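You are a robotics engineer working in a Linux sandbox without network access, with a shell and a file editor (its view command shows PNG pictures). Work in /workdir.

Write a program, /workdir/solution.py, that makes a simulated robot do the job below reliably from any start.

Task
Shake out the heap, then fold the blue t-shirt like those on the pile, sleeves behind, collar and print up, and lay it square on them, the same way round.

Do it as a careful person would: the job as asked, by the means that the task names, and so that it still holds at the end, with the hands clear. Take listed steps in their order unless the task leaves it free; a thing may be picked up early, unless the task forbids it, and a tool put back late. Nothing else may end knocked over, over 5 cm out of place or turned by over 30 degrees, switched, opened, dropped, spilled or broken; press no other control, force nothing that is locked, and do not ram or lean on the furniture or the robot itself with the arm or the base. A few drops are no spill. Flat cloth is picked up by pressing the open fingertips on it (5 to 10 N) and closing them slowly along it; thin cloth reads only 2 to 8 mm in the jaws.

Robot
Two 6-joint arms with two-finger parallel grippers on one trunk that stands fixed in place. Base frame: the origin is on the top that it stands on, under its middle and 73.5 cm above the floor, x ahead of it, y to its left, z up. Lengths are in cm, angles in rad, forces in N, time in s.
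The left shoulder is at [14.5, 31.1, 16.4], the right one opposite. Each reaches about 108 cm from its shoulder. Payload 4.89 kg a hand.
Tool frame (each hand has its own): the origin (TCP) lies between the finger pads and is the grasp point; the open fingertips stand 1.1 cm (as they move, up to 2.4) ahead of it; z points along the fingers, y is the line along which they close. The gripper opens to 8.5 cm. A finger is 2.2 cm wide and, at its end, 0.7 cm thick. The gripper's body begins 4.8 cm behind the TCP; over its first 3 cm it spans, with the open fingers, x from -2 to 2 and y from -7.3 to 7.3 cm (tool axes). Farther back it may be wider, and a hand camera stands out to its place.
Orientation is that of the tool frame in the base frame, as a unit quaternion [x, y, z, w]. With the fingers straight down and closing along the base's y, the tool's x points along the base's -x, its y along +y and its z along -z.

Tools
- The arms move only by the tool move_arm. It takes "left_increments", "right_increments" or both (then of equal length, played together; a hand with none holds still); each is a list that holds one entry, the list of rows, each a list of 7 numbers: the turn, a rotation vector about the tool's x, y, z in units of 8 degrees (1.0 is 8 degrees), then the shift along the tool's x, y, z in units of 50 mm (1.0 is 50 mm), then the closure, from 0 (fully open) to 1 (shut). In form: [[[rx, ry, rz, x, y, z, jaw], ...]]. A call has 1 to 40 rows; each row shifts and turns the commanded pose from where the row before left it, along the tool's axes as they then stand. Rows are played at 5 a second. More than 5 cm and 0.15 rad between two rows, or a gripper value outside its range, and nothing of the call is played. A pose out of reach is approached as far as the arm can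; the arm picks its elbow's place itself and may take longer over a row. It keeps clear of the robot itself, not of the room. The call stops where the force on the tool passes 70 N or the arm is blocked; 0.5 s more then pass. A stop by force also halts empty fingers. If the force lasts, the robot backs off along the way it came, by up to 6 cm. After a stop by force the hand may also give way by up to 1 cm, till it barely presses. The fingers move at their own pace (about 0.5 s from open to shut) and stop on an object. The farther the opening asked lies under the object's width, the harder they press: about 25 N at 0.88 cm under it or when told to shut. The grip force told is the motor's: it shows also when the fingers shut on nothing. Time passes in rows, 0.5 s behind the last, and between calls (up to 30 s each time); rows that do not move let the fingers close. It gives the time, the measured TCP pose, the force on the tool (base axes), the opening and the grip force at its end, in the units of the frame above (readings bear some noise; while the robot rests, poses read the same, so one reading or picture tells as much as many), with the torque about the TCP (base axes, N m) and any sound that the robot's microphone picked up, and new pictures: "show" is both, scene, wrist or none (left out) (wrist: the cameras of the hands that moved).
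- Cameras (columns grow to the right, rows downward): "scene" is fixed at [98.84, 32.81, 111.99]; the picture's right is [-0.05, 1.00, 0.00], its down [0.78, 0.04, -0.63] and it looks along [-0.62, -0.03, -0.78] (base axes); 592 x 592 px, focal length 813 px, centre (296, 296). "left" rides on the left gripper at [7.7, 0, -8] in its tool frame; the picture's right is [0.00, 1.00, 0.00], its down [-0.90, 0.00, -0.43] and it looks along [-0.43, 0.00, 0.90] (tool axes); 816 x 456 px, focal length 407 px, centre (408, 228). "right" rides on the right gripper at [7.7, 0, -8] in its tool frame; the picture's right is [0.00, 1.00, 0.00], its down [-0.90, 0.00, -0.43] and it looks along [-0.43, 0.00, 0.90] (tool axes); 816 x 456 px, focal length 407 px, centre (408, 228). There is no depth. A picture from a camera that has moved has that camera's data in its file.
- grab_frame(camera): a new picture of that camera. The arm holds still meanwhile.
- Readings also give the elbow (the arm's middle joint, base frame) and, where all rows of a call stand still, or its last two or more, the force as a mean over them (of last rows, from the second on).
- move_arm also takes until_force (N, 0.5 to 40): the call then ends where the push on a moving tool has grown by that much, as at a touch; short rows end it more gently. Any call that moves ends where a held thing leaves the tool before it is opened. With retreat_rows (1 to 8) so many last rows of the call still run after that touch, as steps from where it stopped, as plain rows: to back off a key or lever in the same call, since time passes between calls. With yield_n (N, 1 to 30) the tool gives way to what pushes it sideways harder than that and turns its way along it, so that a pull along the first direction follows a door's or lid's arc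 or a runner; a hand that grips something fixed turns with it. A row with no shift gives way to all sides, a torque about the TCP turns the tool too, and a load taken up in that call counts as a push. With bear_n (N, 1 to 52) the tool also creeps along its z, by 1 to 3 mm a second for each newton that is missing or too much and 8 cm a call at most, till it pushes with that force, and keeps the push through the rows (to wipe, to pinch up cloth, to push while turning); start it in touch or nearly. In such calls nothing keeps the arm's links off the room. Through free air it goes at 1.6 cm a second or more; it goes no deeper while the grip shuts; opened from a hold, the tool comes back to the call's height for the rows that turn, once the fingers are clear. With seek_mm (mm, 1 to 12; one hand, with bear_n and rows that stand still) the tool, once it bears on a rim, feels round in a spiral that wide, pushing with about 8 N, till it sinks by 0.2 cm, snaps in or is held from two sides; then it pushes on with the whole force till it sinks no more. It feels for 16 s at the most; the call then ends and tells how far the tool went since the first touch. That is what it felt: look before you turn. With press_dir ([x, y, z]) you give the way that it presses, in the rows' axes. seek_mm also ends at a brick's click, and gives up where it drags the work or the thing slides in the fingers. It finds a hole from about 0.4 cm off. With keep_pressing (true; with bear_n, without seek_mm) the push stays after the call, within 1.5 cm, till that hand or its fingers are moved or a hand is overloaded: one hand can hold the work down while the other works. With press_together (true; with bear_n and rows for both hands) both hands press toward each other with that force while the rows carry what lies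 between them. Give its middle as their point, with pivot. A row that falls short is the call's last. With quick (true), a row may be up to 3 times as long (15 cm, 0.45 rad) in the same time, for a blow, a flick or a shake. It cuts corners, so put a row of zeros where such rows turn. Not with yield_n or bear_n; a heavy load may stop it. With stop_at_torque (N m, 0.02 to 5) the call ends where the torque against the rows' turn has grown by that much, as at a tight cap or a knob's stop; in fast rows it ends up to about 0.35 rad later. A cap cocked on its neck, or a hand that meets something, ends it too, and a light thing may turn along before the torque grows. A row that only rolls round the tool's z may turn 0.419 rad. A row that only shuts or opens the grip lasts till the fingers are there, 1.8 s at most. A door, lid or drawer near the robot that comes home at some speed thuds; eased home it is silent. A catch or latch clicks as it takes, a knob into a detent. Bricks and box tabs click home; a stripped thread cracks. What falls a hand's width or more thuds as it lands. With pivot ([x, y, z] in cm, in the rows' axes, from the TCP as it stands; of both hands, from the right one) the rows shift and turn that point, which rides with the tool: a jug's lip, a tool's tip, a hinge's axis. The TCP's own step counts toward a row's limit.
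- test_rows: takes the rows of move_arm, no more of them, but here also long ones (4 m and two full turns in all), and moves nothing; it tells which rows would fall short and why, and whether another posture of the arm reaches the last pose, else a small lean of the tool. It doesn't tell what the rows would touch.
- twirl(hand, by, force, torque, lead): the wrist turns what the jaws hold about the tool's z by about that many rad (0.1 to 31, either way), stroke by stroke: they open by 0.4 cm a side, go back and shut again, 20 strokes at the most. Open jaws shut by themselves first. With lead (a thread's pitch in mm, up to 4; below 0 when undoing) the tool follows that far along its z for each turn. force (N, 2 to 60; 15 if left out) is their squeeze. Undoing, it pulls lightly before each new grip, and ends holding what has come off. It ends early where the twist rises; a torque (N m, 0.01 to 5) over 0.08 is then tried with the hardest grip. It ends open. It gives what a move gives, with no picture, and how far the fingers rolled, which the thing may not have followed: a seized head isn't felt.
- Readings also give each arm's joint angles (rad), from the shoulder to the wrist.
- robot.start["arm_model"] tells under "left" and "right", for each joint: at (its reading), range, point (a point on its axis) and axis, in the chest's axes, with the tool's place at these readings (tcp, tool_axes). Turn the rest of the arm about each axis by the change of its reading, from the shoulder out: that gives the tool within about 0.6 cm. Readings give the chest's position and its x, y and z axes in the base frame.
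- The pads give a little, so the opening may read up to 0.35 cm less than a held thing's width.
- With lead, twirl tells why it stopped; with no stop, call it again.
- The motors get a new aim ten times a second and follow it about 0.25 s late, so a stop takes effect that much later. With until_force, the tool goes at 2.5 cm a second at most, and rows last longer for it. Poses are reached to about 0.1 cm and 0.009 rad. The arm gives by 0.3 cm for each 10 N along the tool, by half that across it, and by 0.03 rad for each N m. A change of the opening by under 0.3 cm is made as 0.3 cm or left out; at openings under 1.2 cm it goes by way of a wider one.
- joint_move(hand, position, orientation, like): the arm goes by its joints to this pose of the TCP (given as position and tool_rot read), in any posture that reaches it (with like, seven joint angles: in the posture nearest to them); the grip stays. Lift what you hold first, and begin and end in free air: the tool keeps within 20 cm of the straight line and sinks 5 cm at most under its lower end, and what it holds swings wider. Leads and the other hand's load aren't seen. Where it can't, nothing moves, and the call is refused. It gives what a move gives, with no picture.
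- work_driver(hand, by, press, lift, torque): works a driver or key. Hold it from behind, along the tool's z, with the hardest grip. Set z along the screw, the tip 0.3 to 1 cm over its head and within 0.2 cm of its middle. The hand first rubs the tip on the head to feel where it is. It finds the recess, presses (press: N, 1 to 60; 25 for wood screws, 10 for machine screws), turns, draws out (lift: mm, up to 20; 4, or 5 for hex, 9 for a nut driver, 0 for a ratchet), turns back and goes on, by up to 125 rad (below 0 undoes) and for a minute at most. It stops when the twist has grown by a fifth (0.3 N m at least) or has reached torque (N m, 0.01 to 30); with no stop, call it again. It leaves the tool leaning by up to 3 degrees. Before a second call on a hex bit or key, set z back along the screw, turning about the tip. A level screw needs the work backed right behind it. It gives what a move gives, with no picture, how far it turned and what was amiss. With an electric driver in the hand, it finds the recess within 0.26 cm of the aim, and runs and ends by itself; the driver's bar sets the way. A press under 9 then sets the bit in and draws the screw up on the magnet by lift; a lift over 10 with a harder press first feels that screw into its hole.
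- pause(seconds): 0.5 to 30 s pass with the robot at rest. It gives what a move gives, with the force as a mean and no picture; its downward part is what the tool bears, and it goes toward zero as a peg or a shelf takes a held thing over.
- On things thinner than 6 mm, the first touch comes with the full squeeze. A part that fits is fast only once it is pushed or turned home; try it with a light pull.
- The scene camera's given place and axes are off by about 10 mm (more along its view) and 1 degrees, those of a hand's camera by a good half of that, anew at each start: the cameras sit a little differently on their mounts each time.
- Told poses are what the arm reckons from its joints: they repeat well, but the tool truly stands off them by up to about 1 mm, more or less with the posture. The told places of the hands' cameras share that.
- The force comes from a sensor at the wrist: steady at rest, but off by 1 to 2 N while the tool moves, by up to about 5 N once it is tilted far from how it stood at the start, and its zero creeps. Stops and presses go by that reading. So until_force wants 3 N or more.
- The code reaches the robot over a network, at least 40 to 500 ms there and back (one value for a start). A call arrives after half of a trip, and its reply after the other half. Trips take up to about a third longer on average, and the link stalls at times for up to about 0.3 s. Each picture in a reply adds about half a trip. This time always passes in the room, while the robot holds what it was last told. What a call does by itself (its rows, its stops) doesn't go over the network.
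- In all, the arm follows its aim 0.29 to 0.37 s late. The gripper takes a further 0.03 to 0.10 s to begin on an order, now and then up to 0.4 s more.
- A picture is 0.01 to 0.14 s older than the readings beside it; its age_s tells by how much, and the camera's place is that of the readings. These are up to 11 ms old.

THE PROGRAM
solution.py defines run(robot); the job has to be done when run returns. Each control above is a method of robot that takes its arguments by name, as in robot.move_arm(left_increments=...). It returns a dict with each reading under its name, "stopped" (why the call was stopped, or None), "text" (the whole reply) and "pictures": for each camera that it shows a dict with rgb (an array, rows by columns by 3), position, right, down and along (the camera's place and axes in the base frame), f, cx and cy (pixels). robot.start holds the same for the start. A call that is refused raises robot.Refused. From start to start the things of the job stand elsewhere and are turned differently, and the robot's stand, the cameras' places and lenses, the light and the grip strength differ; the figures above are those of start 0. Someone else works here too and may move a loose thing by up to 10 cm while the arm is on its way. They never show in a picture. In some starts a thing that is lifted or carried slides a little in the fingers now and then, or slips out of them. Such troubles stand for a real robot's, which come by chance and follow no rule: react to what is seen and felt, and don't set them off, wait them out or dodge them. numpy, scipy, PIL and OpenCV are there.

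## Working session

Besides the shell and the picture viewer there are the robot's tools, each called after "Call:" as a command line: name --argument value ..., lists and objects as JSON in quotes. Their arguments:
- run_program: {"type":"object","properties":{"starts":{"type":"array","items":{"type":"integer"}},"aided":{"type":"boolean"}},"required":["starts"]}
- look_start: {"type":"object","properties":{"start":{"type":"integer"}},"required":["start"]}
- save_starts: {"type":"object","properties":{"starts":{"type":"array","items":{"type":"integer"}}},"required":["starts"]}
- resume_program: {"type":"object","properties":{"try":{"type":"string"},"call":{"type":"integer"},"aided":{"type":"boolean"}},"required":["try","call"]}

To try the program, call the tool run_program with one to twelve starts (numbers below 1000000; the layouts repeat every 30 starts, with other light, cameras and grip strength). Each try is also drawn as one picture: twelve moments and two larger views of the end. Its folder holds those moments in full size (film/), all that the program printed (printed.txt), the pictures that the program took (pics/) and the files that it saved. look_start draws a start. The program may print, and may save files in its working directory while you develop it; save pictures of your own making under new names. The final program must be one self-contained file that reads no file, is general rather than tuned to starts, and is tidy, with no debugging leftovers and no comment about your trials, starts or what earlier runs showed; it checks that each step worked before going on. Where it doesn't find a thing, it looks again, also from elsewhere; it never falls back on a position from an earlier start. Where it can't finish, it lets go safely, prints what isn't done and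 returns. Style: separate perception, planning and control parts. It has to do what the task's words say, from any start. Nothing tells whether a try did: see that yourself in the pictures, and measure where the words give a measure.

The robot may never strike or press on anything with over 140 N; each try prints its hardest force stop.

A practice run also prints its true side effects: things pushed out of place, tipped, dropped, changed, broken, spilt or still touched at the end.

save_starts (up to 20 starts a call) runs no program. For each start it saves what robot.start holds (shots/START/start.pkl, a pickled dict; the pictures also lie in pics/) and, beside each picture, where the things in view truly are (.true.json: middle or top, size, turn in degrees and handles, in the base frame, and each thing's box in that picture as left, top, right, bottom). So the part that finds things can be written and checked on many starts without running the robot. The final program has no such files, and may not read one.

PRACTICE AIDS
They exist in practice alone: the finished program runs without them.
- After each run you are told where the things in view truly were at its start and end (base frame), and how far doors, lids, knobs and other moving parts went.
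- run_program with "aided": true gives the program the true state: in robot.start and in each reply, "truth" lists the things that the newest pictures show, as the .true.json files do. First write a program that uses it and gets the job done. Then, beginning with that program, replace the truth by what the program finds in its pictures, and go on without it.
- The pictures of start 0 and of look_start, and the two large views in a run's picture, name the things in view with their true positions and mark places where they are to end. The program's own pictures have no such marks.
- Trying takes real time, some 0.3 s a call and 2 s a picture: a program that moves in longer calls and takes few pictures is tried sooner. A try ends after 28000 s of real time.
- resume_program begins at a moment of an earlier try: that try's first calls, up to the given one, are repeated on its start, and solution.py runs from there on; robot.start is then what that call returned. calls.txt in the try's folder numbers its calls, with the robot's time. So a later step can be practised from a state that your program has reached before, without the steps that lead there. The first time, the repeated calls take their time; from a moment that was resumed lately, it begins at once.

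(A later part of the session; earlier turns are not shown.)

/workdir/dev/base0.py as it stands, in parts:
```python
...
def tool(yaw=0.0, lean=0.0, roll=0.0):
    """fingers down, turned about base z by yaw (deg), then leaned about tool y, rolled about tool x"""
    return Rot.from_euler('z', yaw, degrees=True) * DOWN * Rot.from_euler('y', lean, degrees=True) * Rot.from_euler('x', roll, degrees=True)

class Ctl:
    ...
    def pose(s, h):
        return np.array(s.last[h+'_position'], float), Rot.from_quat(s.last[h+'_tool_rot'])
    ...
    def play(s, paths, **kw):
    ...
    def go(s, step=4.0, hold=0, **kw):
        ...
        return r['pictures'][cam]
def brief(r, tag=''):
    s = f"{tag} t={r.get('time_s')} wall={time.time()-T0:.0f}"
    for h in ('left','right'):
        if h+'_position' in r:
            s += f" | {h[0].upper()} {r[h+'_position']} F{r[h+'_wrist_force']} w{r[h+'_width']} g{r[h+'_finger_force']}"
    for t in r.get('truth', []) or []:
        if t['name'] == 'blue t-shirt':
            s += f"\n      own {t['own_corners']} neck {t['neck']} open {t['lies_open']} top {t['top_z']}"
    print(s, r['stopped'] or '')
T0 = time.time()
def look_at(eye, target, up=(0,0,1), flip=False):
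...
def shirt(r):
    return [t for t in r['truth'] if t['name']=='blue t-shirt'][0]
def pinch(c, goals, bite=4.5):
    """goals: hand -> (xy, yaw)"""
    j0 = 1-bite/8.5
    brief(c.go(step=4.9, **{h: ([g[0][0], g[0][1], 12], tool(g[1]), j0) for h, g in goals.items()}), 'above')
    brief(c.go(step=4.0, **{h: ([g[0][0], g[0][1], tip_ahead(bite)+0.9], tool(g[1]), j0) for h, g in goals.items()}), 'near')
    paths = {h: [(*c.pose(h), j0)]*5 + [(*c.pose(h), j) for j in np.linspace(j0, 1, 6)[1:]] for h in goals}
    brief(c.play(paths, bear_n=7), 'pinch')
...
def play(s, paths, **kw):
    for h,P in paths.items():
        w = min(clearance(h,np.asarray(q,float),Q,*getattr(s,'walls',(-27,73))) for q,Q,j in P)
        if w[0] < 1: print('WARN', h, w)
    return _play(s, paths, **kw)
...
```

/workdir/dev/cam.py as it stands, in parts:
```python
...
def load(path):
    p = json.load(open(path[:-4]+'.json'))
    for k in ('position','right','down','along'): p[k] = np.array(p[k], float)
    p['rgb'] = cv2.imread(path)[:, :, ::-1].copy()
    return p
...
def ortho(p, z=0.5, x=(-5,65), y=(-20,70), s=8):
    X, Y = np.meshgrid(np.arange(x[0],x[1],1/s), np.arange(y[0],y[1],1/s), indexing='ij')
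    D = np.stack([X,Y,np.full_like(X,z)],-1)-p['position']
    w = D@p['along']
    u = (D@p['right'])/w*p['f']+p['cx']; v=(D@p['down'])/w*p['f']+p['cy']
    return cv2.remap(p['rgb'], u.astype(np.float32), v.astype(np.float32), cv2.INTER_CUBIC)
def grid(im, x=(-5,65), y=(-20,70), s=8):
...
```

View /tmp/m.png

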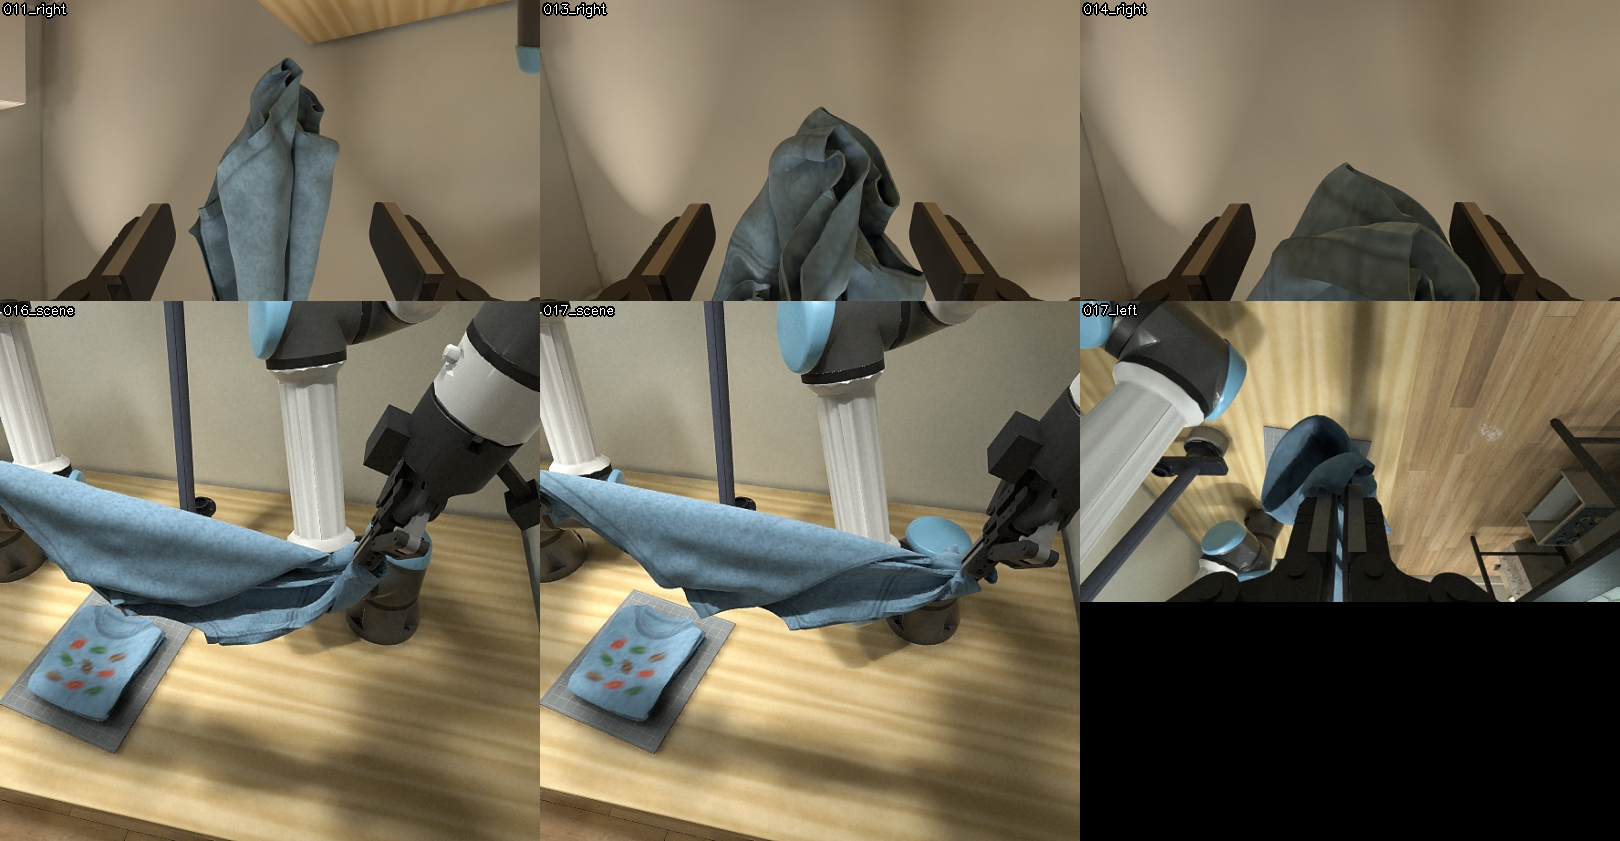

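```bash
cd /workdir; python3 - <<'EOF' >> dev/base0.py
import pickle
print('LAYOUTS =', [pickle.load(open(f'shots/{i}/start.pkl','rb'))['left_position'] for i in range(30)])
print("def layout(robot):\n    return int(np.argmin(np.linalg.norm(np.array(LAYOUTS)-robot.start['left_position'],axis=1)))")
EOF
cat >> dev/base0.py <<'EOF'
def shake(c, hands, offs):
    paths = {h: [(c.pose(h)[0]+o, c.pose(h)[1], c.jaw[h]) for o in np.array(offs, float)] for h in hands}
    return c.play(paths, quick=True)
def via(c, pts, step=4.0, **kw):
    """pts: list of dict hand->(p,R[,jaw]); one call"""
    hands = list(pts[0]); paths = {h: [] for h in hands}; cur = {h: (*c.pose(h), c.jaw[h]) for h in hands}
    for g in pts:
        st = g.get('step', step)
        n = max(1, *[int(np.ceil(max(np.linalg.norm(np.array(g[h][0])-cur[h][0])/st, (cur[h][1].inv()*g[h][1]).magnitude()/0.14))) for h in hands])
        for h in hands:
            p, R, j = cur[h]; q = np.array(g[h][0], float); Q = g[h][1]; j = g[h][2] if len(g[h]) > 2 else j
            w = (R.inv()*Q).as_rotvec()
            paths[h] += [(p+(q-p)*t, R*Rot.from_rotvec(w*t), j) for t in np.arange(1, n+1)/n]
            cur[h] = (q, Q, j)
    return c.play(paths, **kw)
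EOF
sed -i "s/^def brief(r, tag=''):/def brief(r, tag='', own=True):/; s/if t\['name'\] == 'blue t-shirt':/if own and t['name'] == 'blue t-shirt':/" dev/base0.py
sed -i "s/^    print(s, r\['stopped'\] or '')/    LOG.append(s+' '+(r['stopped'] or '')); open('log.txt','w').write('\\\\n'.join(LOG))/; s/^T0 = time.time()/T0 = time.time(); LOG = []/" dev/base0.py
cat dev/base0.py > solution.py; cat >> solution.py <<'EOF'
def run(robot):
    c = Ctl(robot); v = layout(robot) % 3
    t = shirt(robot.start)
    o = np.array(t['own_corners']); cen = np.array(t['centre'])
    k = 2 + int(o[3,0] > o[2,0]); kb = 5-k
    d = (cen-o[k])[:2]; d /= np.linalg.norm(d)
    yaw = (np.degrees(np.arctan2(d[1], d[0])) - 90 + 90) % 180 - 90
    brief(c.go(step=4.9, left=([o[k,0],o[k,1],25],tool(yaw)), right=([36,-5,35],tool(50,-60),0.35)))
    pinch(c, {'left': (o[k,:2]+0.0*d, yaw)}, bite=3.5)
    brief(via(c, [{'left':([36,24,40], tool(-20,0))}, {'left':([40,24,62], tool(-20,-30))}], step=4.9), 'lift')
    offs = [[[0,0,-14],[0,0,0]]*3, [[0,0,-10],[0,0,-20],[0,0,-10],[0,0,0]]*2, [[7,0,-7],[-5,0,0]]*3+[[0,0,0]]][v]
    brief(shake(c, ['left'], offs), 'shake')
    brief(c.go(left=([40,24,70], tool(-20,-45)), right=([28,2,32], tool(60,-65)), hold=3, show='wrist'), 'high')
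    o = np.array(shirt(c.last)['own_corners']); g = o[kb]+[0,0,1.0]
    R = tool(60,-80); z = R.apply([0,0,1])
    brief(via(c, [{'right':(g-10*z-[0,0,3],R)}, {'right':(g-[0,0,3],R)}, {'right':(g-0.5*z,R)}], step=3))
    brief(c.go(right=(g-0.5*z,R,1.0), hold=1), 'grab')
    brief(c.go(step=4.9, left=([36,50,52],tool(-60,0)), right=([36,12,52],tool(70,-45))), 'level')
    brief(c.go(step=0.5,left=([36,58,52],tool(-60,0)), until_force=3), 'taut')
    pl = c.pose('left')[0]-[0,1.5,0]
    c.go(left=(pl,None))
    brief(shake(c, ['left','right'], offs), 'shake')
    brief(c.go(left=(None,None), hold=2, show='scene'))
    L = lambda x,z: ([x,pl[1],z],tool(-60,0)); Rr = lambda x,z: ([x,12,z],tool(70,-25))
    brief(via(c, [{'left':L(x,z),'right':Rr(x,z)} for x,z in ((27,46),(27,36),(50,4))]), 'lay')
    brief(c.go(left=(None,None,0.4),right=(None,None,0.4),hold=1))
    brief(via(c, [{'left':L(50,20),'right':Rr(50,20)}, {'left':([42,36,52],tool(0,25.5),0),'right':([42,-10,52],tool(0,25.5),0)}], step=4.9, show='wrist'),'end')
    print(LOG[-1])
EOF
```

```text
(no output)
```

Call:
run_program --starts '[1,2,5,6,7,8,9,10,11,13,15,16]' --aided true

```text
start 1: the program ran to its end; ended at 42 s after 17 calls; force stops 0; side effects: none; picture: runs/009_start1/film.png
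truly, at the start (base frame, cm): blue t-shirt middle [25.3, 23.1, 3.0], its own corners (two of the hem, then the upper outer ends) [[24.5, 30.2, 0.2], [25.1, 24.7, 0.1], [15.1, 19.5, 0.1], [32.8, 29.1, 0.1]], the middle of its top edge [22.6, 14.5, 0.4], 20% lying open; folded blue t-shirt middle [34.3, -25.3, 3.7], turned 78.0 degrees; folded blue t-shirt middle [33.3, -25.1, 1.6], turned 75.0 degrees; small grey board middle [33.7, -25.6, 0.3], turned 76.0 degrees
truly, at the end (base frame, cm): blue t-shirt middle [49.1, 32.6, 1.6], its own corners (two of the hem, then the upper outer ends) [[34.8, 33.1, 0.3], [48.6, 13.0, 0.4], [52.2, 12.4, 0.6], [49.5, 56.4, 0.1]], the middle of its top edge [49.6, 33.9, 0.2], 36% lying open
end t=42.4 wall=422 | L [42.03, 36.16, 52.07] F[1.0, -0.8, 0.1] w8.53 g0.0 | R [42.21, -10.12, 51.94] F[-0.8, 0.0, -0.2] w8.53 g0.0
      own [[34.8, 33.1, 0.3], [48.6, 13.0, 0.4], [52.2, 12.4, 0.6], [49.5, 56.4, 0.1]] neck [49.6, 33.9, 0.2] open 0.36 top 4.3

start 2: the program ran to its end; ended at 42 s after 17 calls; force stops 0; side effects: none; picture: runs/009_start2/film.png
truly, at the start (base frame, cm): blue t-shirt middle [22.7, 24.9, 3.0], its own corners (two of the hem, then the upper outer ends) [[23.5, 17.8, 0.2], [22.9, 23.3, 0.1], [32.9, 28.5, 0.1], [15.2, 18.9, 0.1]], the middle of its top edge [25.4, 33.5, 0.4], 20% lying open; folded blue t-shirt middle [28.5, -9.3, 3.7], turned 81.0 degrees; folded blue t-shirt middle [27.5, -9.0, 1.6], turned 78.0 degrees; small grey board middle [27.9, -9.6, 0.3], turned 80.0 degrees
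truly, at the end (base frame, cm): blue t-shirt middle [41.4, 34.8, 0.8], its own corners (two of the hem, then the upper outer ends) [[31.6, 20.6, 0.3], [32.1, 48.3, 0.1], [49.6, 57.1, 1.1], [51.0, 11.6, 1.7]], the middle of its top edge [41.9, 33.9, 0.6], 58% lying open
end t=41.5 wall=382 | L [42.06, 36.07, 52.07] F[-0.1, -0.5, 1.0] w8.5 g0.0 | R [42.09, -10.05, 52.13] F[1.5, 1.0, -0.8] w8.5 g0.3
      own [[31.6, 20.6, 0.3], [32.1, 48.3, 0.1], [49.6, 57.1, 1.1], [51.0, 11.6, 1.7]] neck [41.9, 33.9, 0.6] open 0.58 top 3.3

start 5: the program ran to its end; ended at 42 s after 17 calls; force stops 0; side effects: none; picture: runs/009_start5/film.png
truly, at the start (base frame, cm): blue t-shirt middle [25.3, 23.1, 3.0], its own corners (two of the hem, then the upper outer ends) [[24.5, 30.2, 0.2], [25.1, 24.7, 0.1], [15.1, 19.5, 0.1], [32.8, 29.1, 0.1]], the middle of its top edge [22.6, 14.5, 0.4], 20% lying open; folded blue t-shirt middle [31.8, -22.2, 3.7], turned 106.0 degrees; folded blue t-shirt middle [30.9, -23.4, 1.6], turned 103.0 degrees; small grey board middle [31.5, -22.8, 0.3], turned 105.0 degrees
truly, at the end (base frame, cm): blue t-shirt middle [48.9, 31.7, 1.7], its own corners (two of the hem, then the upper outer ends) [[36.7, 29.6, 0.2], [48.8, 9.9, 1.6], [50.6, 12.3, 0.1], [49.6, 55.6, 0.2]], the middle of its top edge [46.4, 33.8, 0.4], 35% lying open
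STOPPED stopped in row 16 (left hand): the force on the tool changed by as much as was asked; the commanded pose now lies on the row's line, as far along as the tool got
end t=41.7 wall=433 | L [42.02, 36.16, 52.07] F[-1.0, -1.0, 0.7] w8.51 g0.1 | R [41.81, -9.86, 52.05] F[0.1, -0.1, -1.5] w8.48 g0.2
      own [[36.7, 29.6, 0.2], [48.8, 9.9, 1.6], [50.6, 12.3, 0.1], [49.6, 55.6, 0.2]] neck [46.4, 33.8, 0.4] open 0.35 top 4.7

start 6: the program ran to its end; ended at 51 s after 17 calls; force stops 0; side effects: none; picture: runs/009_start6/film.png
truly, at the start (base frame, cm): blue t-shirt middle [25.3, 23.1, 3.0], its own corners (two of the hem, then the upper outer ends) [[24.5, 30.2, 0.2], [25.1, 24.7, 0.1], [15.1, 19.5, 0.1], [32.8, 29.1, 0.1]], the middle of its top edge [22.6, 14.5, 0.4], 20% lying open; folded blue t-shirt middle [33.6, -15.8, 3.7], turned 93.0 degrees; folded blue t-shirt middle [32.4, -16.4, 1.6], turned 90.0 degrees; small grey board middle [33.1, -16.3, 0.3], turned 92.0 degrees
truly, at the end (base frame, cm): blue t-shirt middle [47.9, 33.2, 1.9], its own corners (two of the hem, then the upper outer ends) [[33.4, 33.4, 0.3], [48.5, 14.8, 0.2], [51.8, 12.8, 1.2], [49.5, 56.8, 0.3]], the middle of its top edge [50.1, 34.6, 0.2], 36% lying open
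end t=50.9 wall=468 | L [41.91, 36.07, 52.0] F[0.3, 1.0, -0.4] w8.52 g0.0 | R [42.0, -10.09, 52.04] F[-1.2, 1.6, -0.5] w8.52 g0.2
      own [[33.4, 33.4, 0.3], [48.5, 14.8, 0.2], [51.8, 12.8, 1.2], [49.5, 56.8, 0.3]] neck [50.1, 34.6, 0.2] open 0.36 top 5.4

start 7: the program ran to its end; ended at 51 s after 17 calls; force stops 0; side effects: none; picture: runs/009_start7/film.png
truly, at the start (base frame, cm): blue t-shirt middle [22.7, 24.9, 3.0], its own corners (two of the hem, then the upper outer ends) [[23.5, 17.8, 0.2], [22.9, 23.3, 0.1], [32.9, 28.5, 0.1], [15.2, 18.9, 0.1]], the middle of its top edge [25.4, 33.5, 0.4], 20% lying open; folded blue t-shirt middle [31.7, -25.7, 3.7], turned 76.0 degrees; folded blue t-shirt middle [30.7, -25.7, 1.6], turned 73.0 degrees; small grey board middle [31.0, -26.0, 0.3], turned 75.0 degrees
truly, at the end (base frame, cm): blue t-shirt middle [41.6, 34.6, 0.9], its own corners (two of the hem, then the upper outer ends) [[31.5, 21.6, 1.1], [29.2, 49.9, 0.2], [49.1, 57.3, 2.0], [50.0, 10.8, 2.0]], the middle of its top edge [42.3, 33.9, 0.7], 57% lying open
WARN left (np.float64(-1.1964763017518187), 'back0')
end t=49.9 wall=440 | L [42.19, 35.81, 52.02] F[-0.6, 1.2, 1.4] w8.51 g0.0 | R [41.9, -10.09, 51.99] F[1.4, -0.3, 1.3] w8.51 g0.0
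      own [[31.5, 21.6, 1.1], [29.2, 49.9, 0.2], [49.1, 57.3, 2.0], [50.0, 10.8, 2.0]] neck [42.3, 33.9, 0.7] open 0.57 top 3.8

start 8: the program ran to its end; ended at 48 s after 17 calls; force stops 0; side effects: none; picture: runs/009_start8/film.png
truly, at the start (base frame, cm): blue t-shirt middle [22.7, 24.9, 3.0], its own corners (two of the hem, then the upper outer ends) [[23.5, 17.8, 0.2], [22.9, 23.3, 0.1], [32.9, 28.5, 0.1], [15.2, 18.9, 0.1]], the middle of its top edge [25.4, 33.5, 0.4], 20% lying open; folded blue t-shirt middle [30.8, -24.3, 3.7], turned 78.0 degrees; folded blue t-shirt middle [29.8, -24.2, 1.6], turned 75.0 degrees; small grey board middle [30.2, -24.6, 0.3], turned 77.0 degrees
truly, at the end (base frame, cm): blue t-shirt middle [41.3, 35.1, 1.1], its own corners (two of the hem, then the upper outer ends) [[31.1, 21.0, 0.2], [28.9, 50.5, 0.2], [48.1, 57.6, 1.9], [50.3, 11.7, 1.2]], the middle of its top edge [40.9, 34.0, 0.6], 54% lying open
end t=47.4 wall=395 | L [41.93, 36.11, 52.05] F[-1.1, -0.5, 0.6] w8.49 g0.1 | R [42.07, -10.11, 52.01] F[0.2, 0.1, 0.0] w8.49 g0.0
      own [[31.1, 21.0, 0.2], [28.9, 50.5, 0.2], [48.1, 57.6, 1.9], [50.3, 11.7, 1.2]] neck [40.9, 34.0, 0.6] open 0.54 top 4.4

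start 9: the program ran to its end; ended at 41 s after 17 calls; force stops 0; side effects: none; picture: runs/009_start9/film.png
truly, at the start (base frame, cm): blue t-shirt middle [25.3, 23.1, 3.0], its own corners (two of the hem, then the upper outer ends) [[24.5, 30.2, 0.2], [25.1, 24.7, 0.1], [15.1, 19.5, 0.1], [32.8, 29.1, 0.1]], the middle of its top edge [22.6, 14.5, 0.4], 20% lying open; folded blue t-shirt middle [30.2, -15.3, 3.7], turned 110.0 degrees; folded blue t-shirt middle [29.3, -16.2, 1.6], turned 107.0 degrees; small grey board middle [29.8, -15.9, 0.3], turned 109.0 degrees
truly, at the end (base frame, cm): blue t-shirt middle [49.1, 32.5, 1.5], its own corners (two of the hem, then the upper outer ends) [[34.6, 33.0, 0.2], [49.8, 13.9, 1.6], [52.1, 12.3, 0.3], [49.8, 56.5, 0.1]], the middle of its top edge [50.4, 33.9, 0.2], 36% lying open
end t=40.8 wall=391 | L [42.02, 35.86, 51.96] F[0.9, -0.7, -0.6] w8.53 g0.1 | R [41.99, -10.14, 51.99] F[0.0, 0.1, 0.0] w8.53 g0.0
      own [[34.6, 33.0, 0.2], [49.8, 13.9, 1.6], [52.1, 12.3, 0.3], [49.8, 56.5, 0.1]] neck [50.4, 33.9, 0.2] open 0.36 top 5.0

start 10: the program ran to its end; ended at 42 s after 17 calls; force stops 0; side effects: none; picture: runs/009_start10/film.png
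truly, at the start (base frame, cm): blue t-shirt middle [22.7, 24.9, 3.0], its own corners (two of the hem, then the upper outer ends) [[23.5, 17.8, 0.2], [22.9, 23.3, 0.1], [32.9, 28.5, 0.1], [15.2, 18.9, 0.1]], the middle of its top edge [25.4, 33.5, 0.4], 20% lying open; folded blue t-shirt middle [31.9, -12.0, 3.7], turned 89.0 degrees; folded blue t-shirt middle [30.9, -12.2, 1.6], turned 86.0 degrees; small grey board middle [31.4, -12.4, 0.3], turned 87.0 degrees
truly, at the end (base frame, cm): blue t-shirt middle [41.2, 35.3, 1.0], its own corners (two of the hem, then the upper outer ends) [[31.4, 23.1, 0.7], [28.7, 49.7, 0.3], [50.2, 57.3, 1.9], [50.0, 11.4, 1.9]], the middle of its top edge [41.4, 34.5, 0.6], 58% lying open
end t=42.3 wall=355 | L [41.94, 35.85, 51.9] F[1.1, 0.4, -1.4] w8.47 g0.0 | R [42.0, -10.05, 52.07] F[2.3, 1.3, -1.1] w8.47 g0.0
      own [[31.4, 23.1, 0.7], [28.7, 49.7, 0.3], [50.2, 57.3, 1.9], [50.0, 11.4, 1.9]] neck [41.4, 34.5, 0.6] open 0.58 top 4.3

start 11: the program ran to its end; ended at 45 s after 17 calls; force stops 0; side effects: none; picture: runs/009_start11/film.png
truly, at the start (base frame, cm): blue t-shirt middle [22.7, 24.9, 3.0], its own corners (two of the hem, then the upper outer ends) [[23.5, 17.8, 0.2], [22.9, 23.3, 0.1], [32.9, 28.5, 0.1], [15.2, 18.9, 0.1]], the middle of its top edge [25.4, 33.5, 0.4], 20% lying open; folded blue t-shirt middle [31.8, -21.8, 3.7], turned 95.0 degrees; folded blue t-shirt middle [30.6, -22.5, 1.6], turned 92.0 degrees; small grey board middle [31.3, -22.3, 0.3], turned 94.0 degrees
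truly, at the end (base frame, cm): blue t-shirt middle [41.7, 34.7, 1.1], its own corners (two of the hem, then the upper outer ends) [[30.6, 19.8, 0.4], [30.3, 49.8, 0.9], [50.7, 56.7, 1.4], [50.1, 11.8, 2.2]], the middle of its top edge [41.3, 33.7, 0.6], 54% lying open
end t=44.1 wall=384 | L [42.09, 36.08, 52.01] F[1.4, 1.5, -1.7] w8.47 g0.1 | R [41.78, -10.13, 52.04] F[0.6, 1.5, 0.5] w8.51 g0.1
      own [[30.6, 19.8, 0.4], [30.3, 49.8, 0.9], [50.7, 56.7, 1.4], [50.1, 11.8, 2.2]] neck [41.3, 33.7, 0.6] open 0.54 top 4.3

start 13: the program ran to its end; ended at 31 s after 17 calls; force stops 0; side effects: none; picture: runs/009_start13/film.png
truly, at the start (base frame, cm): blue t-shirt middle [22.7, 24.9, 3.0], its own corners (two of the hem, then the upper outer ends) [[23.5, 17.8, 0.2], [22.9, 23.3, 0.1], [32.9, 28.5, 0.1], [15.2, 18.9, 0.1]], the middle of its top edge [25.4, 33.5, 0.4], 20% lying open; folded blue t-shirt middle [33.4, -18.7, 3.7], turned 96.0 degrees; folded blue t-shirt middle [32.2, -19.5, 1.6], turned 94.0 degrees; small grey board middle [32.9, -19.2, 0.3], turned 95.0 degrees
truly, at the end (base frame, cm): blue t-shirt middle [22.7, 24.9, 3.0], its own corners (two of the hem, then the upper outer ends) [[23.5, 17.8, 0.2], [22.9, 23.3, 0.1], [32.9, 28.5, 0.1], [15.2, 18.9, 0.1]], the middle of its top edge [25.4, 33.5, 0.4], 20% lying open; folded blue t-shirt middle [33.4, -18.7, 3.7], turned 96.0 degrees; folded blue t-shirt middle [32.2, -19.5, 1.6], turned 94.0 degrees; small grey board middle [32.9, -19.2, 0.3], turned 95.0 degrees
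WARN right (-50, 'joint [1.22 0.95 2.45 4.73 1.74 0.04]')
STOPPED stopped in row 11 (right hand): the arm was blocked (forearm on something outside); the commanded pose is now the measured one
WARN right (np.float64(-8.948833681139263), 'table2')
STOPPED stopped in row 3 (right hand): the arm was blocked (forearm on something outside); the commanded pose is now the measured one
STOPPED stopped in row 7 (left hand): the arm was blocked (forearm on something outside); the commanded pose is now the measured one
end t=30.7 wall=75 | L [30.15, 50.43, 32.01] F[-1.2, 0.4, 0.5] w5.15 g0.1 | R [35.28, 11.93, 27.68] F[-0.6, -0.8, 0.6] w5.08 g0.1
      own [[23.5, 17.8, 0.2], [22.9, 23.3, 0.1], [32.9, 28.5, 0.1], [15.2, 18.9, 0.1]] neck [25.4, 33.5, 0.4] open 0.2 top 9.8

start 15: the program ran to its end; ended at 42 s after 17 calls; force stops 0; side effects: none; picture: runs/009_start15/film.png
truly, at the start (base frame, cm): blue t-shirt middle [22.7, 24.9, 3.0], its own corners (two of the hem, then the upper outer ends) [[23.5, 17.8, 0.2], [22.9, 23.3, 0.1], [32.9, 28.5, 0.1], [15.2, 18.9, 0.1]], the middle of its top edge [25.4, 33.5, 0.4], 20% lying open; folded blue t-shirt middle [28.9, -13.1, 3.7], turned 109.0 degrees; folded blue t-shirt middle [28.0, -14.1, 1.6], turned 107.0 degrees; small grey board middle [28.5, -13.7, 0.3], turned 108.0 degrees
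truly, at the end (base frame, cm): blue t-shirt middle [41.4, 35.3, 1.0], its own corners (two of the hem, then the upper outer ends) [[30.1, 20.8, 1.2], [28.3, 51.6, 0.4], [49.1, 57.2, 2.1], [50.7, 11.6, 1.7]], the middle of its top edge [41.1, 34.2, 0.6], 55% lying open
end t=41.5 wall=367 | L [42.18, 36.15, 52.04] F[-0.3, -0.7, -0.9] w8.53 g0.2 | R [41.98, -9.91, 52.06] F[-1.1, -2.4, 1.1] w8.53 g0.1
      own [[30.1, 20.8, 1.2], [28.3, 51.6, 0.4], [49.1, 57.2, 2.1], [50.7, 11.6, 1.7]] neck [41.1, 34.2, 0.6] open 0.55 top 3.7

start 16: the program ran to its end; ended at 41 s after 17 calls; force stops 0; side effects: none; picture: runs/009_start16/film.png
truly, at the start (base frame, cm): blue t-shirt middle [22.7, 24.9, 3.0], its own corners (two of the hem, then the upper outer ends) [[23.5, 17.8, 0.2], [22.9, 23.3, 0.1], [32.9, 28.5, 0.1], [15.2, 18.9, 0.1]], the middle of its top edge [25.4, 33.5, 0.4], 20% lying open; folded blue t-shirt middle [32.6, -24.1, 3.7], turned 112.0 degrees; folded blue t-shirt middle [31.8, -24.9, 1.6], turned 109.0 degrees; small grey board middle [32.3, -24.7, 0.3], turned 111.0 degrees
truly, at the end (base frame, cm): blue t-shirt middle [42.7, 34.9, 1.1], its own corners (two of the hem, then the upper outer ends) [[32.0, 22.4, 0.2], [27.4, 47.9, 0.2], [49.2, 58.5, 1.1], [53.1, 12.0, 0.7]], the middle of its top edge [50.6, 35.9, 0.2], 63% lying open
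end t=41.2 wall=350 | L [42.04, 36.07, 52.07] F[-1.2, -1.7, 0.5] w8.52 g0.0 | R [41.97, -9.8, 52.21] F[-0.5, 0.9, 0.7] w8.52 g0.0
      own [[32.0, 22.4, 0.2], [27.4, 47.9, 0.2], [49.2, 58.5, 1.1], [53.1, 12.0, 0.7]] neck [50.6, 35.9, 0.2] open 0.63 top 4.4
```

```bash
cd /workdir; cat > dev/om.py <<'EOF'
#!/usr/bin/env python3
"""om.py out cols scale x0 x1 y0 y1 files : top views"""
import sys,os; sys.path.insert(0,os.path.dirname(__file__))
from cam import *
out,cols,s=sys.argv[1],int(sys.argv[2]),float(sys.argv[3]); x=tuple(map(int,sys.argv[4:6])); y=tuple(map(int,sys.argv[6:8]))
ims=[]
for f in sys.argv[8:]:
    m=grid(ortho(load(f),0.5,x,y,s),x,y,s); t=f.split('/')[-3]+' '+os.path.basename(f)[:-4]
    cv2.putText(m,t,(20,m.shape[0]-5),0,0.42,(0,0,0),3);cv2.putText(m,t,(20,m.shape[0]-5),0,0.42,(255,255,255),1); ims.append(m)
while len(ims)%cols: ims.append(ims[0]*0)
cv2.imwrite(out,np.vstack([np.hstack(ims[i:i+cols]) for i in range(0,len(ims),cols)])[:,:,::-1])
EOF
chmod +x dev/om.py; dev/om.py /tmp/m.png 4 7 18 58 5 63 $(for d in runs/009_start*; do ls $d/pics/*_left.png | tail -1; done); cut -c1-230 runs/009_start13/log.txt | head -12
```

```text
 t=2.2 wall=3 | L [33.14, 36.09, 32.47] F[-0.9, 0.1, 0.7] w8.51 g0.1 | R [39.38, -2.35, 32.76] F[1.0, -0.2, 1.2] w5.51 g0.1
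      own [[23.5, 17.8, 0.2], [22.9, 23.3, 0.1], [32.9, 28.5, 0.1], [15.2, 18.9, 0.1]] neck [25.4, 33.5, 0.4] open 0.2 top 9.8 
above t=3.8 wall=4 | L [33.15, 36.04, 32.36] F[-0.8, 0.3, 0.3] w3.46 g0.0 | R [39.4, -2.32, 32.76] F[0.8, -0.2, 1.1] w5.51 g0.0
      own [[23.5, 17.8, 0.2], [22.9, 23.3, 0.1], [32.9, 28.5, 0.1], [15.2, 18.9, 0.1]] neck [25.4, 33.5, 0.4] open 0.2 top 9.8 
near t=4.7 wall=6 | L [33.16, 36.04, 32.26] F[-0.8, 0.2, 0.1] w3.46 g0.0 | R [39.4, -2.32, 32.76] F[1.0, -0.2, 1.1] w5.51 g0.1
      own [[23.5, 17.8, 0.2], [22.9, 23.3, 0.1], [32.9, 28.5, 0.1], [15.2, 18.9, 0.1]] neck [25.4, 33.5, 0.4] open 0.2 top 9.8 
pinch t=5.8 wall=7 | L [33.11, 35.98, 32.06] F[-0.4, 0.4, 0.8] w3.46 g0.2 | R [39.4, -2.32, 32.76] F[1.0, 0.1, 1.2] w5.51 g0.0
      own [[23.5, 17.8, 0.2], [22.9, 23.3, 0.1], [32.9, 28.5, 0.1], [15.2, 18.9, 0.1]] neck [25.4, 33.5, 0.4] open 0.2 top 9.8 
lift t=8.4 wall=11 | L [39.73, 23.85, 61.86] F[-1.5, 0.8, -0.7] w0.0 g27.3 | R [39.41, -2.29, 32.73] F[0.7, -0.2, 1.2] w5.51 g0.1
      own [[23.5, 17.8, 0.2], [22.9, 23.3, 0.1], [32.9, 28.5, 0.1], [15.2, 18.9, 0.1]] neck [25.4, 33.5, 0.4] open 0.2 top 9.8 
shake t=9.6 wall=13 | L [39.86, 23.86, 50.22] F[-1.8, 0.7, -0.7] w0.0 g27.6 | R [39.41, -2.29, 32.73] F[0.8, -0.1, 1.1] w5.51 g0.0
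      own [[23.5, 17.8, 0.2], [22.9, 23.3, 0.1], [32.9, 28.5, 0.1], [15.2, 18.9, 0.1]] neck [25.4, 33.5, 0.4] open 0.2 top 9.8 
```

View /tmp/m.png

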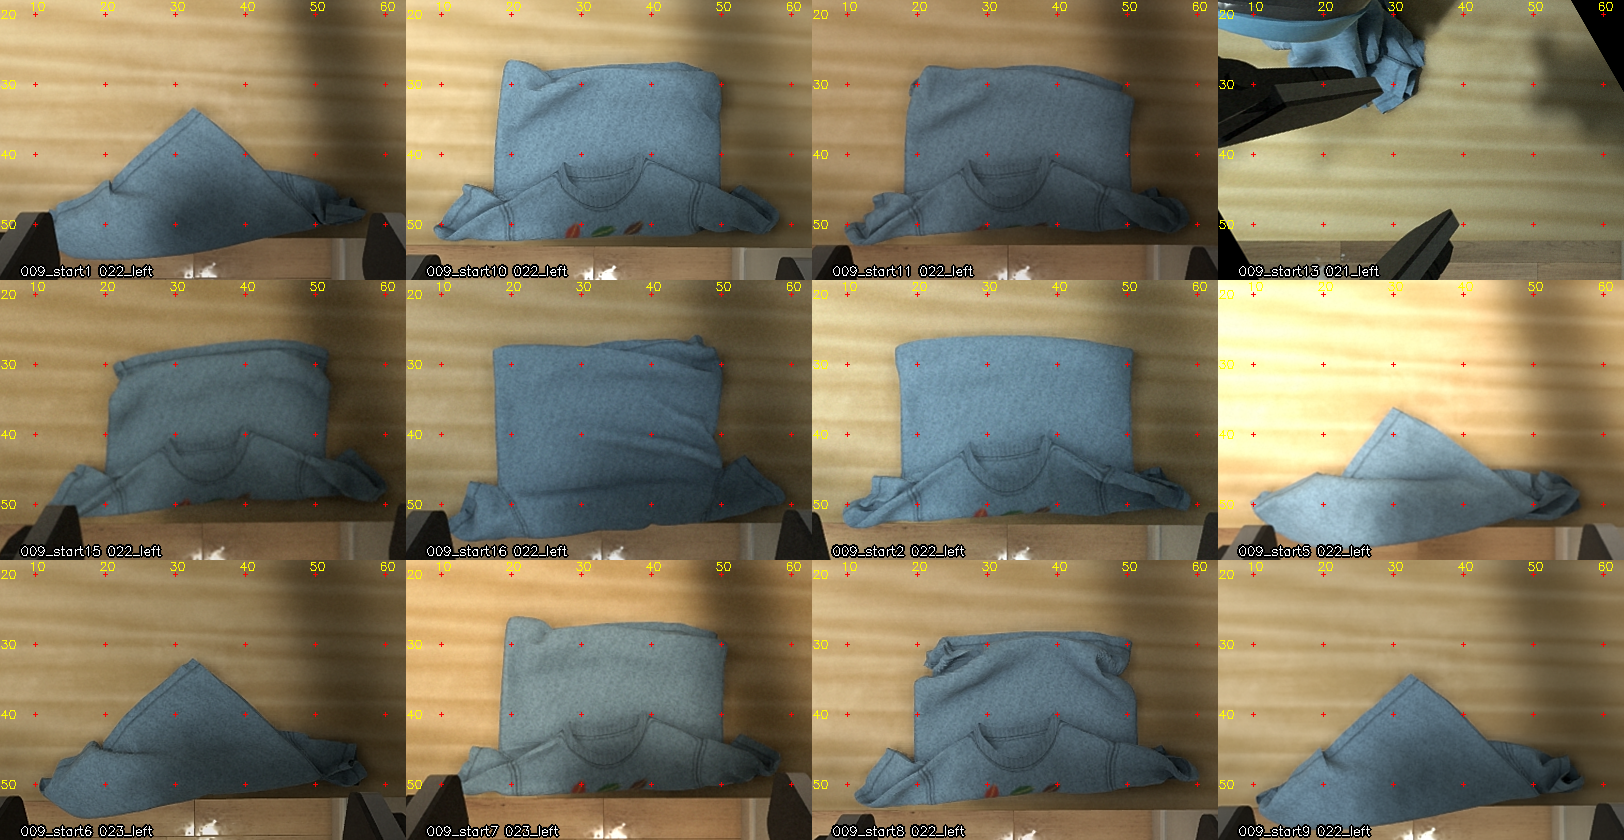

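```bash
cd /workdir; dev/om.py /tmp/m.png 1 16 22 56 7 61 runs/009_start2/pics/022_left.png; head -5 runs/009_start13/calls.txt; grep -A1 -E "^(lift|shake|high|grab|level|taut)" runs/009_start1/log.txt runs/009_start2/log.txt -h | cut -c1-200 | grep -v '^--'; python3 -c "
import pickle;s=pickle.load(open('shots/13/start.pkl','rb'));print(s['left_joint angles'],s['right_joint angles'])
for i in range(30):
  s=pickle.load(open(f'shots/{i}/start.pkl','rb'));print(i,s['left_joint angles'][5],s['right_joint angles'][5],s['left_tool_rot'],s['right_tool_rot']) if abs(s['left_joint angles'][5]-1.57)+abs(s['right_joint angles'][5]-1.57)>0.05 else 0
"
```

```text
1 2.2 s move_arm
2 3.8 s move_arm
3 4.7 s move_arm
4 5.8 s move_arm
5 8.4 s move_arm
lift t=12.4 wall=133 | L [39.6, 23.97, 61.84] F[-0.8, 1.7, -0.1] w0.28 g38.7 | R [36.02, -4.99, 35.01] F[0.9, 0.8, 0.4] w5.52 g0.0
      own [[46.8, 26.9, 30.0], [35.6, 21.6, 13.1], [44.2, 23.3, 15.0], [41.3, 23.9, 58.6]] neck [46.0, 17.7, 36.7] open 0.12 top 60.3 
shake t=14.8 wall=153 | L [39.63, 24.02, 61.87] F[-0.4, 2.1, -0.6] w0.28 g38.7 | R [36.03, -4.99, 35.0] F[1.2, 0.6, 0.3] w5.52 g0.0
      own [[44.5, 28.1, 29.7], [35.7, 21.5, 13.3], [41.5, 23.2, 15.3], [41.4, 23.8, 58.6]] neck [46.7, 19.5, 36.4] open 0.12 top 60.4 
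high t=16.7 wall=170 | L [39.98, 23.95, 70.02] F[-0.9, 2.0, -0.7] w0.28 g39.0 | R [27.96, 1.98, 32.0] F[1.1, 0.6, -0.1] w5.52 g0.0
      own [[45.5, 28.2, 38.3], [36.8, 20.9, 21.8], [42.8, 23.4, 23.9], [42.3, 23.6, 67.3]] neck [47.7, 19.2, 45.1] open 0.12 top 68.9 
grab t=21.9 wall=208 | L [39.99, 23.94, 70.01] F[-1.0, 1.8, -0.5] w0.28 g38.4 | R [42.57, 22.96, 25.02] F[1.6, 0.7, -0.4] w0.4 g38.6
      own [[48.4, 26.2, 38.5], [43.7, 26.4, 24.0], [43.7, 24.7, 23.8], [42.3, 23.5, 67.3]] neck [46.2, 17.4, 45.3] open 0.1 top 68.9 
level t=24.4 wall=236 | L [35.98, 49.95, 51.89] F[0.1, -0.5, -0.1] w0.28 g38.8 | R [36.02, 11.91, 51.95] F[1.0, 1.2, -0.5] w0.4 g38.8
      own [[34.4, 28.2, 29.5], [35.8, 14.2, 49.1], [36.4, 12.8, 49.7], [36.3, 50.2, 48.4]] neck [42.3, 29.4, 37.1] open 0.25 top 54.4 
taut t=28.5 wall=285 | L [36.05, 58.0, 52.08] F[0.2, -2.1, 0.6] w0.28 g39.5 | R [36.04, 11.98, 51.91] F[0.9, 3.3, -0.6] w0.4 g39.4
      own [[33.9, 34.3, 33.0], [35.8, 14.3, 49.0], [36.5, 12.8, 49.7], [36.3, 58.3, 48.5]] neck [41.8, 34.8, 41.4] open 0.24 top 53.4 
shake t=31.7 wall=322 | L [35.96, 56.52, 52.12] F[-0.5, -0.7, -0.3] w0.28 g38.6 | R [35.95, 11.92, 52.01] F[1.1, 1.7, -0.3] w0.4 g38.9
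      own [[34.1, 33.6, 31.9], [35.8, 14.3, 49.1], [36.4, 12.8, 49.8], [36.6, 56.8, 48.4]] neck [40.9, 34.0, 39.9] open 0.22 top 53.5 
lift t=12.4 wall=121 | L [39.82, 24.09, 61.86] F[0.0, 0.3, -1.1] w0.24 g30.1 | R [35.99, -4.98, 35.0] F[3.1, -5.6, -0.3] w5.53 g0.1
      own [[33.3, 20.4, 11.1], [36.4, 18.4, 25.9], [40.6, 23.9, 59.3], [42.9, 24.0, 12.3]] neck [38.7, 18.8, 35.7] open 0.09 top 61.4 
shake t=14.6 wall=144 | L [39.78, 24.06, 61.84] F[-0.1, 0.0, -0.7] w0.24 g29.6 | R [36.04, -5.04, 34.99] F[2.7, -6.0, -0.5] w5.53 g0.0
      own [[32.5, 22.0, 10.2], [36.4, 18.8, 25.6], [40.6, 23.9, 59.3], [41.4, 26.2, 11.4]] neck [38.5, 17.9, 35.4] open 0.09 top 61.4 
high t=16.4 wall=160 | L [40.01, 24.01, 70.05] F[0.3, 0.2, -1.1] w0.24 g29.8 | R [27.9, 2.05, 31.97] F[3.8, -6.1, -0.8] w5.53 g0.1
      own [[36.0, 25.9, 17.9], [36.0, 21.0, 33.5], [41.4, 23.6, 67.8], [45.0, 23.6, 19.9]] neck [37.1, 19.8, 44.1] open 0.08 top 69.7 
grab t=21.6 wall=195 | L [40.03, 24.0, 70.0] F[0.2, -0.1, -1.1] w0.24 g29.6 | R [44.81, 23.23, 21.02] F[4.3, -6.6, -1.2] w0.24 g29.7
      own [[38.5, 24.5, 18.0], [36.5, 20.4, 33.5], [41.4, 23.6, 67.7], [45.2, 24.2, 20.1]] neck [37.6, 19.7, 44.0] open 0.08 top 69.7 
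level t=24.0 wall=219 | L [36.02, 50.05, 52.05] F[-0.1, -0.7, -0.3] w0.24 g29.3 | R [35.99, 12.01, 52.04] F[3.0, -4.3, -2.2] w0.24 g29.8
      own [[35.5, 13.5, 19.9], [32.3, 44.0, 17.3], [35.8, 50.7, 49.4], [35.9, 12.3, 50.7]] neck [29.8, 29.9, 41.3] open 0.24 top 54.2 
taut t=27.9 wall=255 | L [36.04, 58.05, 52.08] F[0.1, -1.7, 0.0] w0.24 g30.4 | R [36.0, 12.04, 52.0] F[3.0, -3.7, -2.1] w0.24 g29.9
      own [[36.7, 19.6, 20.5], [37.1, 49.8, 19.6], [35.8, 58.7, 49.5], [36.0, 12.3, 50.6]] neck [33.3, 34.8, 44.7] open 0.17 top 53.7 
shake t=30.9 wall=293 | L [36.06, 56.48, 52.05] F[0.0, -0.7, -0.3] w0.24 g29.8 | R [36.01, 12.04, 52.01] F[2.9, -3.6, -1.4] w0.24 g29.7
      own [[38.8, 19.5, 19.8], [26.5, 46.5, 19.7], [35.7, 57.1, 49.5], [36.0, 12.3, 50.7]] neck [31.5, 33.7, 43.2] open 0.21 top 53.4 
[-0.744, -0.058, 0.0, 1.361, 4.444, -1.571, 2.4] [0.621, 0.278, 0.0, 1.435, 1.712, 1.571, 0.621]
13 -1.571 1.571 [0.0, 1.0, 0.0, 0.0] [0.0, 1.0, 0.0, 0.001]
```

View /tmp/m.png

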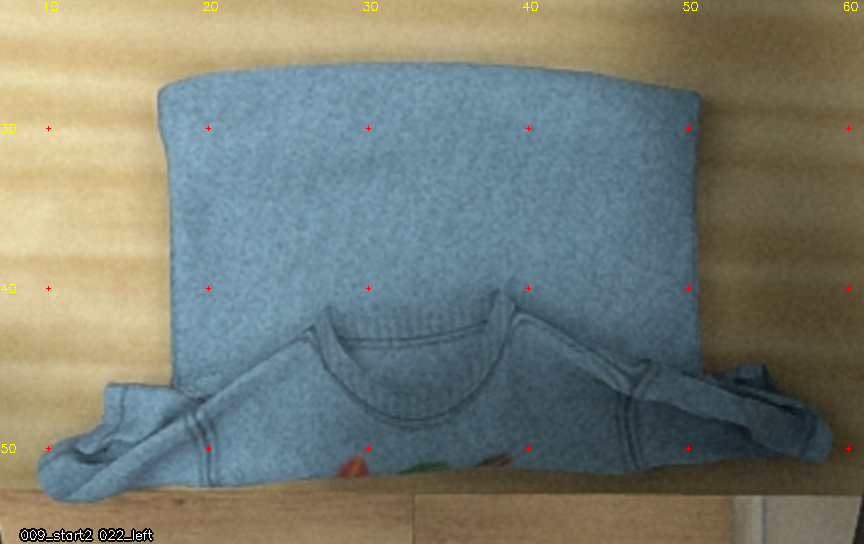

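```bash
cd /workdir
cd dev; python3 - <<'EOF'
from cam import *
import glob
np.set_printoptions(precision=2, suppress=True)
ims=[]
for f in ['../runs/009_start%d/pics/022_left.png'%i for i in (5,10,15,16)]+['../runs/009_start7/pics/023_left.png','../runs/009_start7/pics/023_right.png']:
    a=cv2.GaussianBlur(load(f)['rgb'].astype(np.float32),(0,0),0.8)+8
    b=np.log(a[...,2]/a[...,0])
    v=cv2.applyColorMap(np.clip((b+1)*128,0,255).astype(np.uint8),cv2.COLORMAP_TURBO)
    ims.append(cv2.resize(v,(544,304)))
    print(f[8:20],np.percentile(b,[5,25,50,75,90,95,99]))
cv2.imwrite('/tmp/m.png',np.vstack([np.hstack(ims[:3]),np.hstack(ims[3:])]))
EOF
tail -n 6 ../runs/009_start2/log.txt | cut -c1-60
```

```text
009_start5/p [-0.63 -0.54 -0.31 -0.23 -0.08  0.22  0.25]
009_start10/ [-0.53 -0.46 -0.35 -0.15  0.31  0.33  0.34]
009_start15/ [-0.64 -0.57 -0.47 -0.25  0.22  0.24  0.26]
009_start16/ [-0.52 -0.44 -0.35 -0.13  0.33  0.36  0.38]
009_start7/p [-0.71 -0.63 -0.54 -0.34  0.12  0.14  0.16]
009_start7/p [-0.62 -0.56 -0.49 -0.31  0.21  0.23  0.27]
lay t=36.1 wall=348 | L [50.16, 56.47, 4.15] F[-0.1, 0.2, 0.
      own [[31.6, 20.6, 0.3], [32.1, 48.3, 0.1], [49.8, 57.1
 t=37.7 wall=365 | L [50.18, 56.49, 4.14] F[-0.3, -0.2, 0.1]
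      own [[31.6, 20.6, 0.3], [32.1, 48.3, 0.1], [49.1, 57.0
end t=41.5 wall=382 | L [42.06, 36.07, 52.07] F[-0.1, -0.5, 
      own [[31.6, 20.6, 0.3], [32.1, 48.3, 0.1], [49.6, 57.1
```

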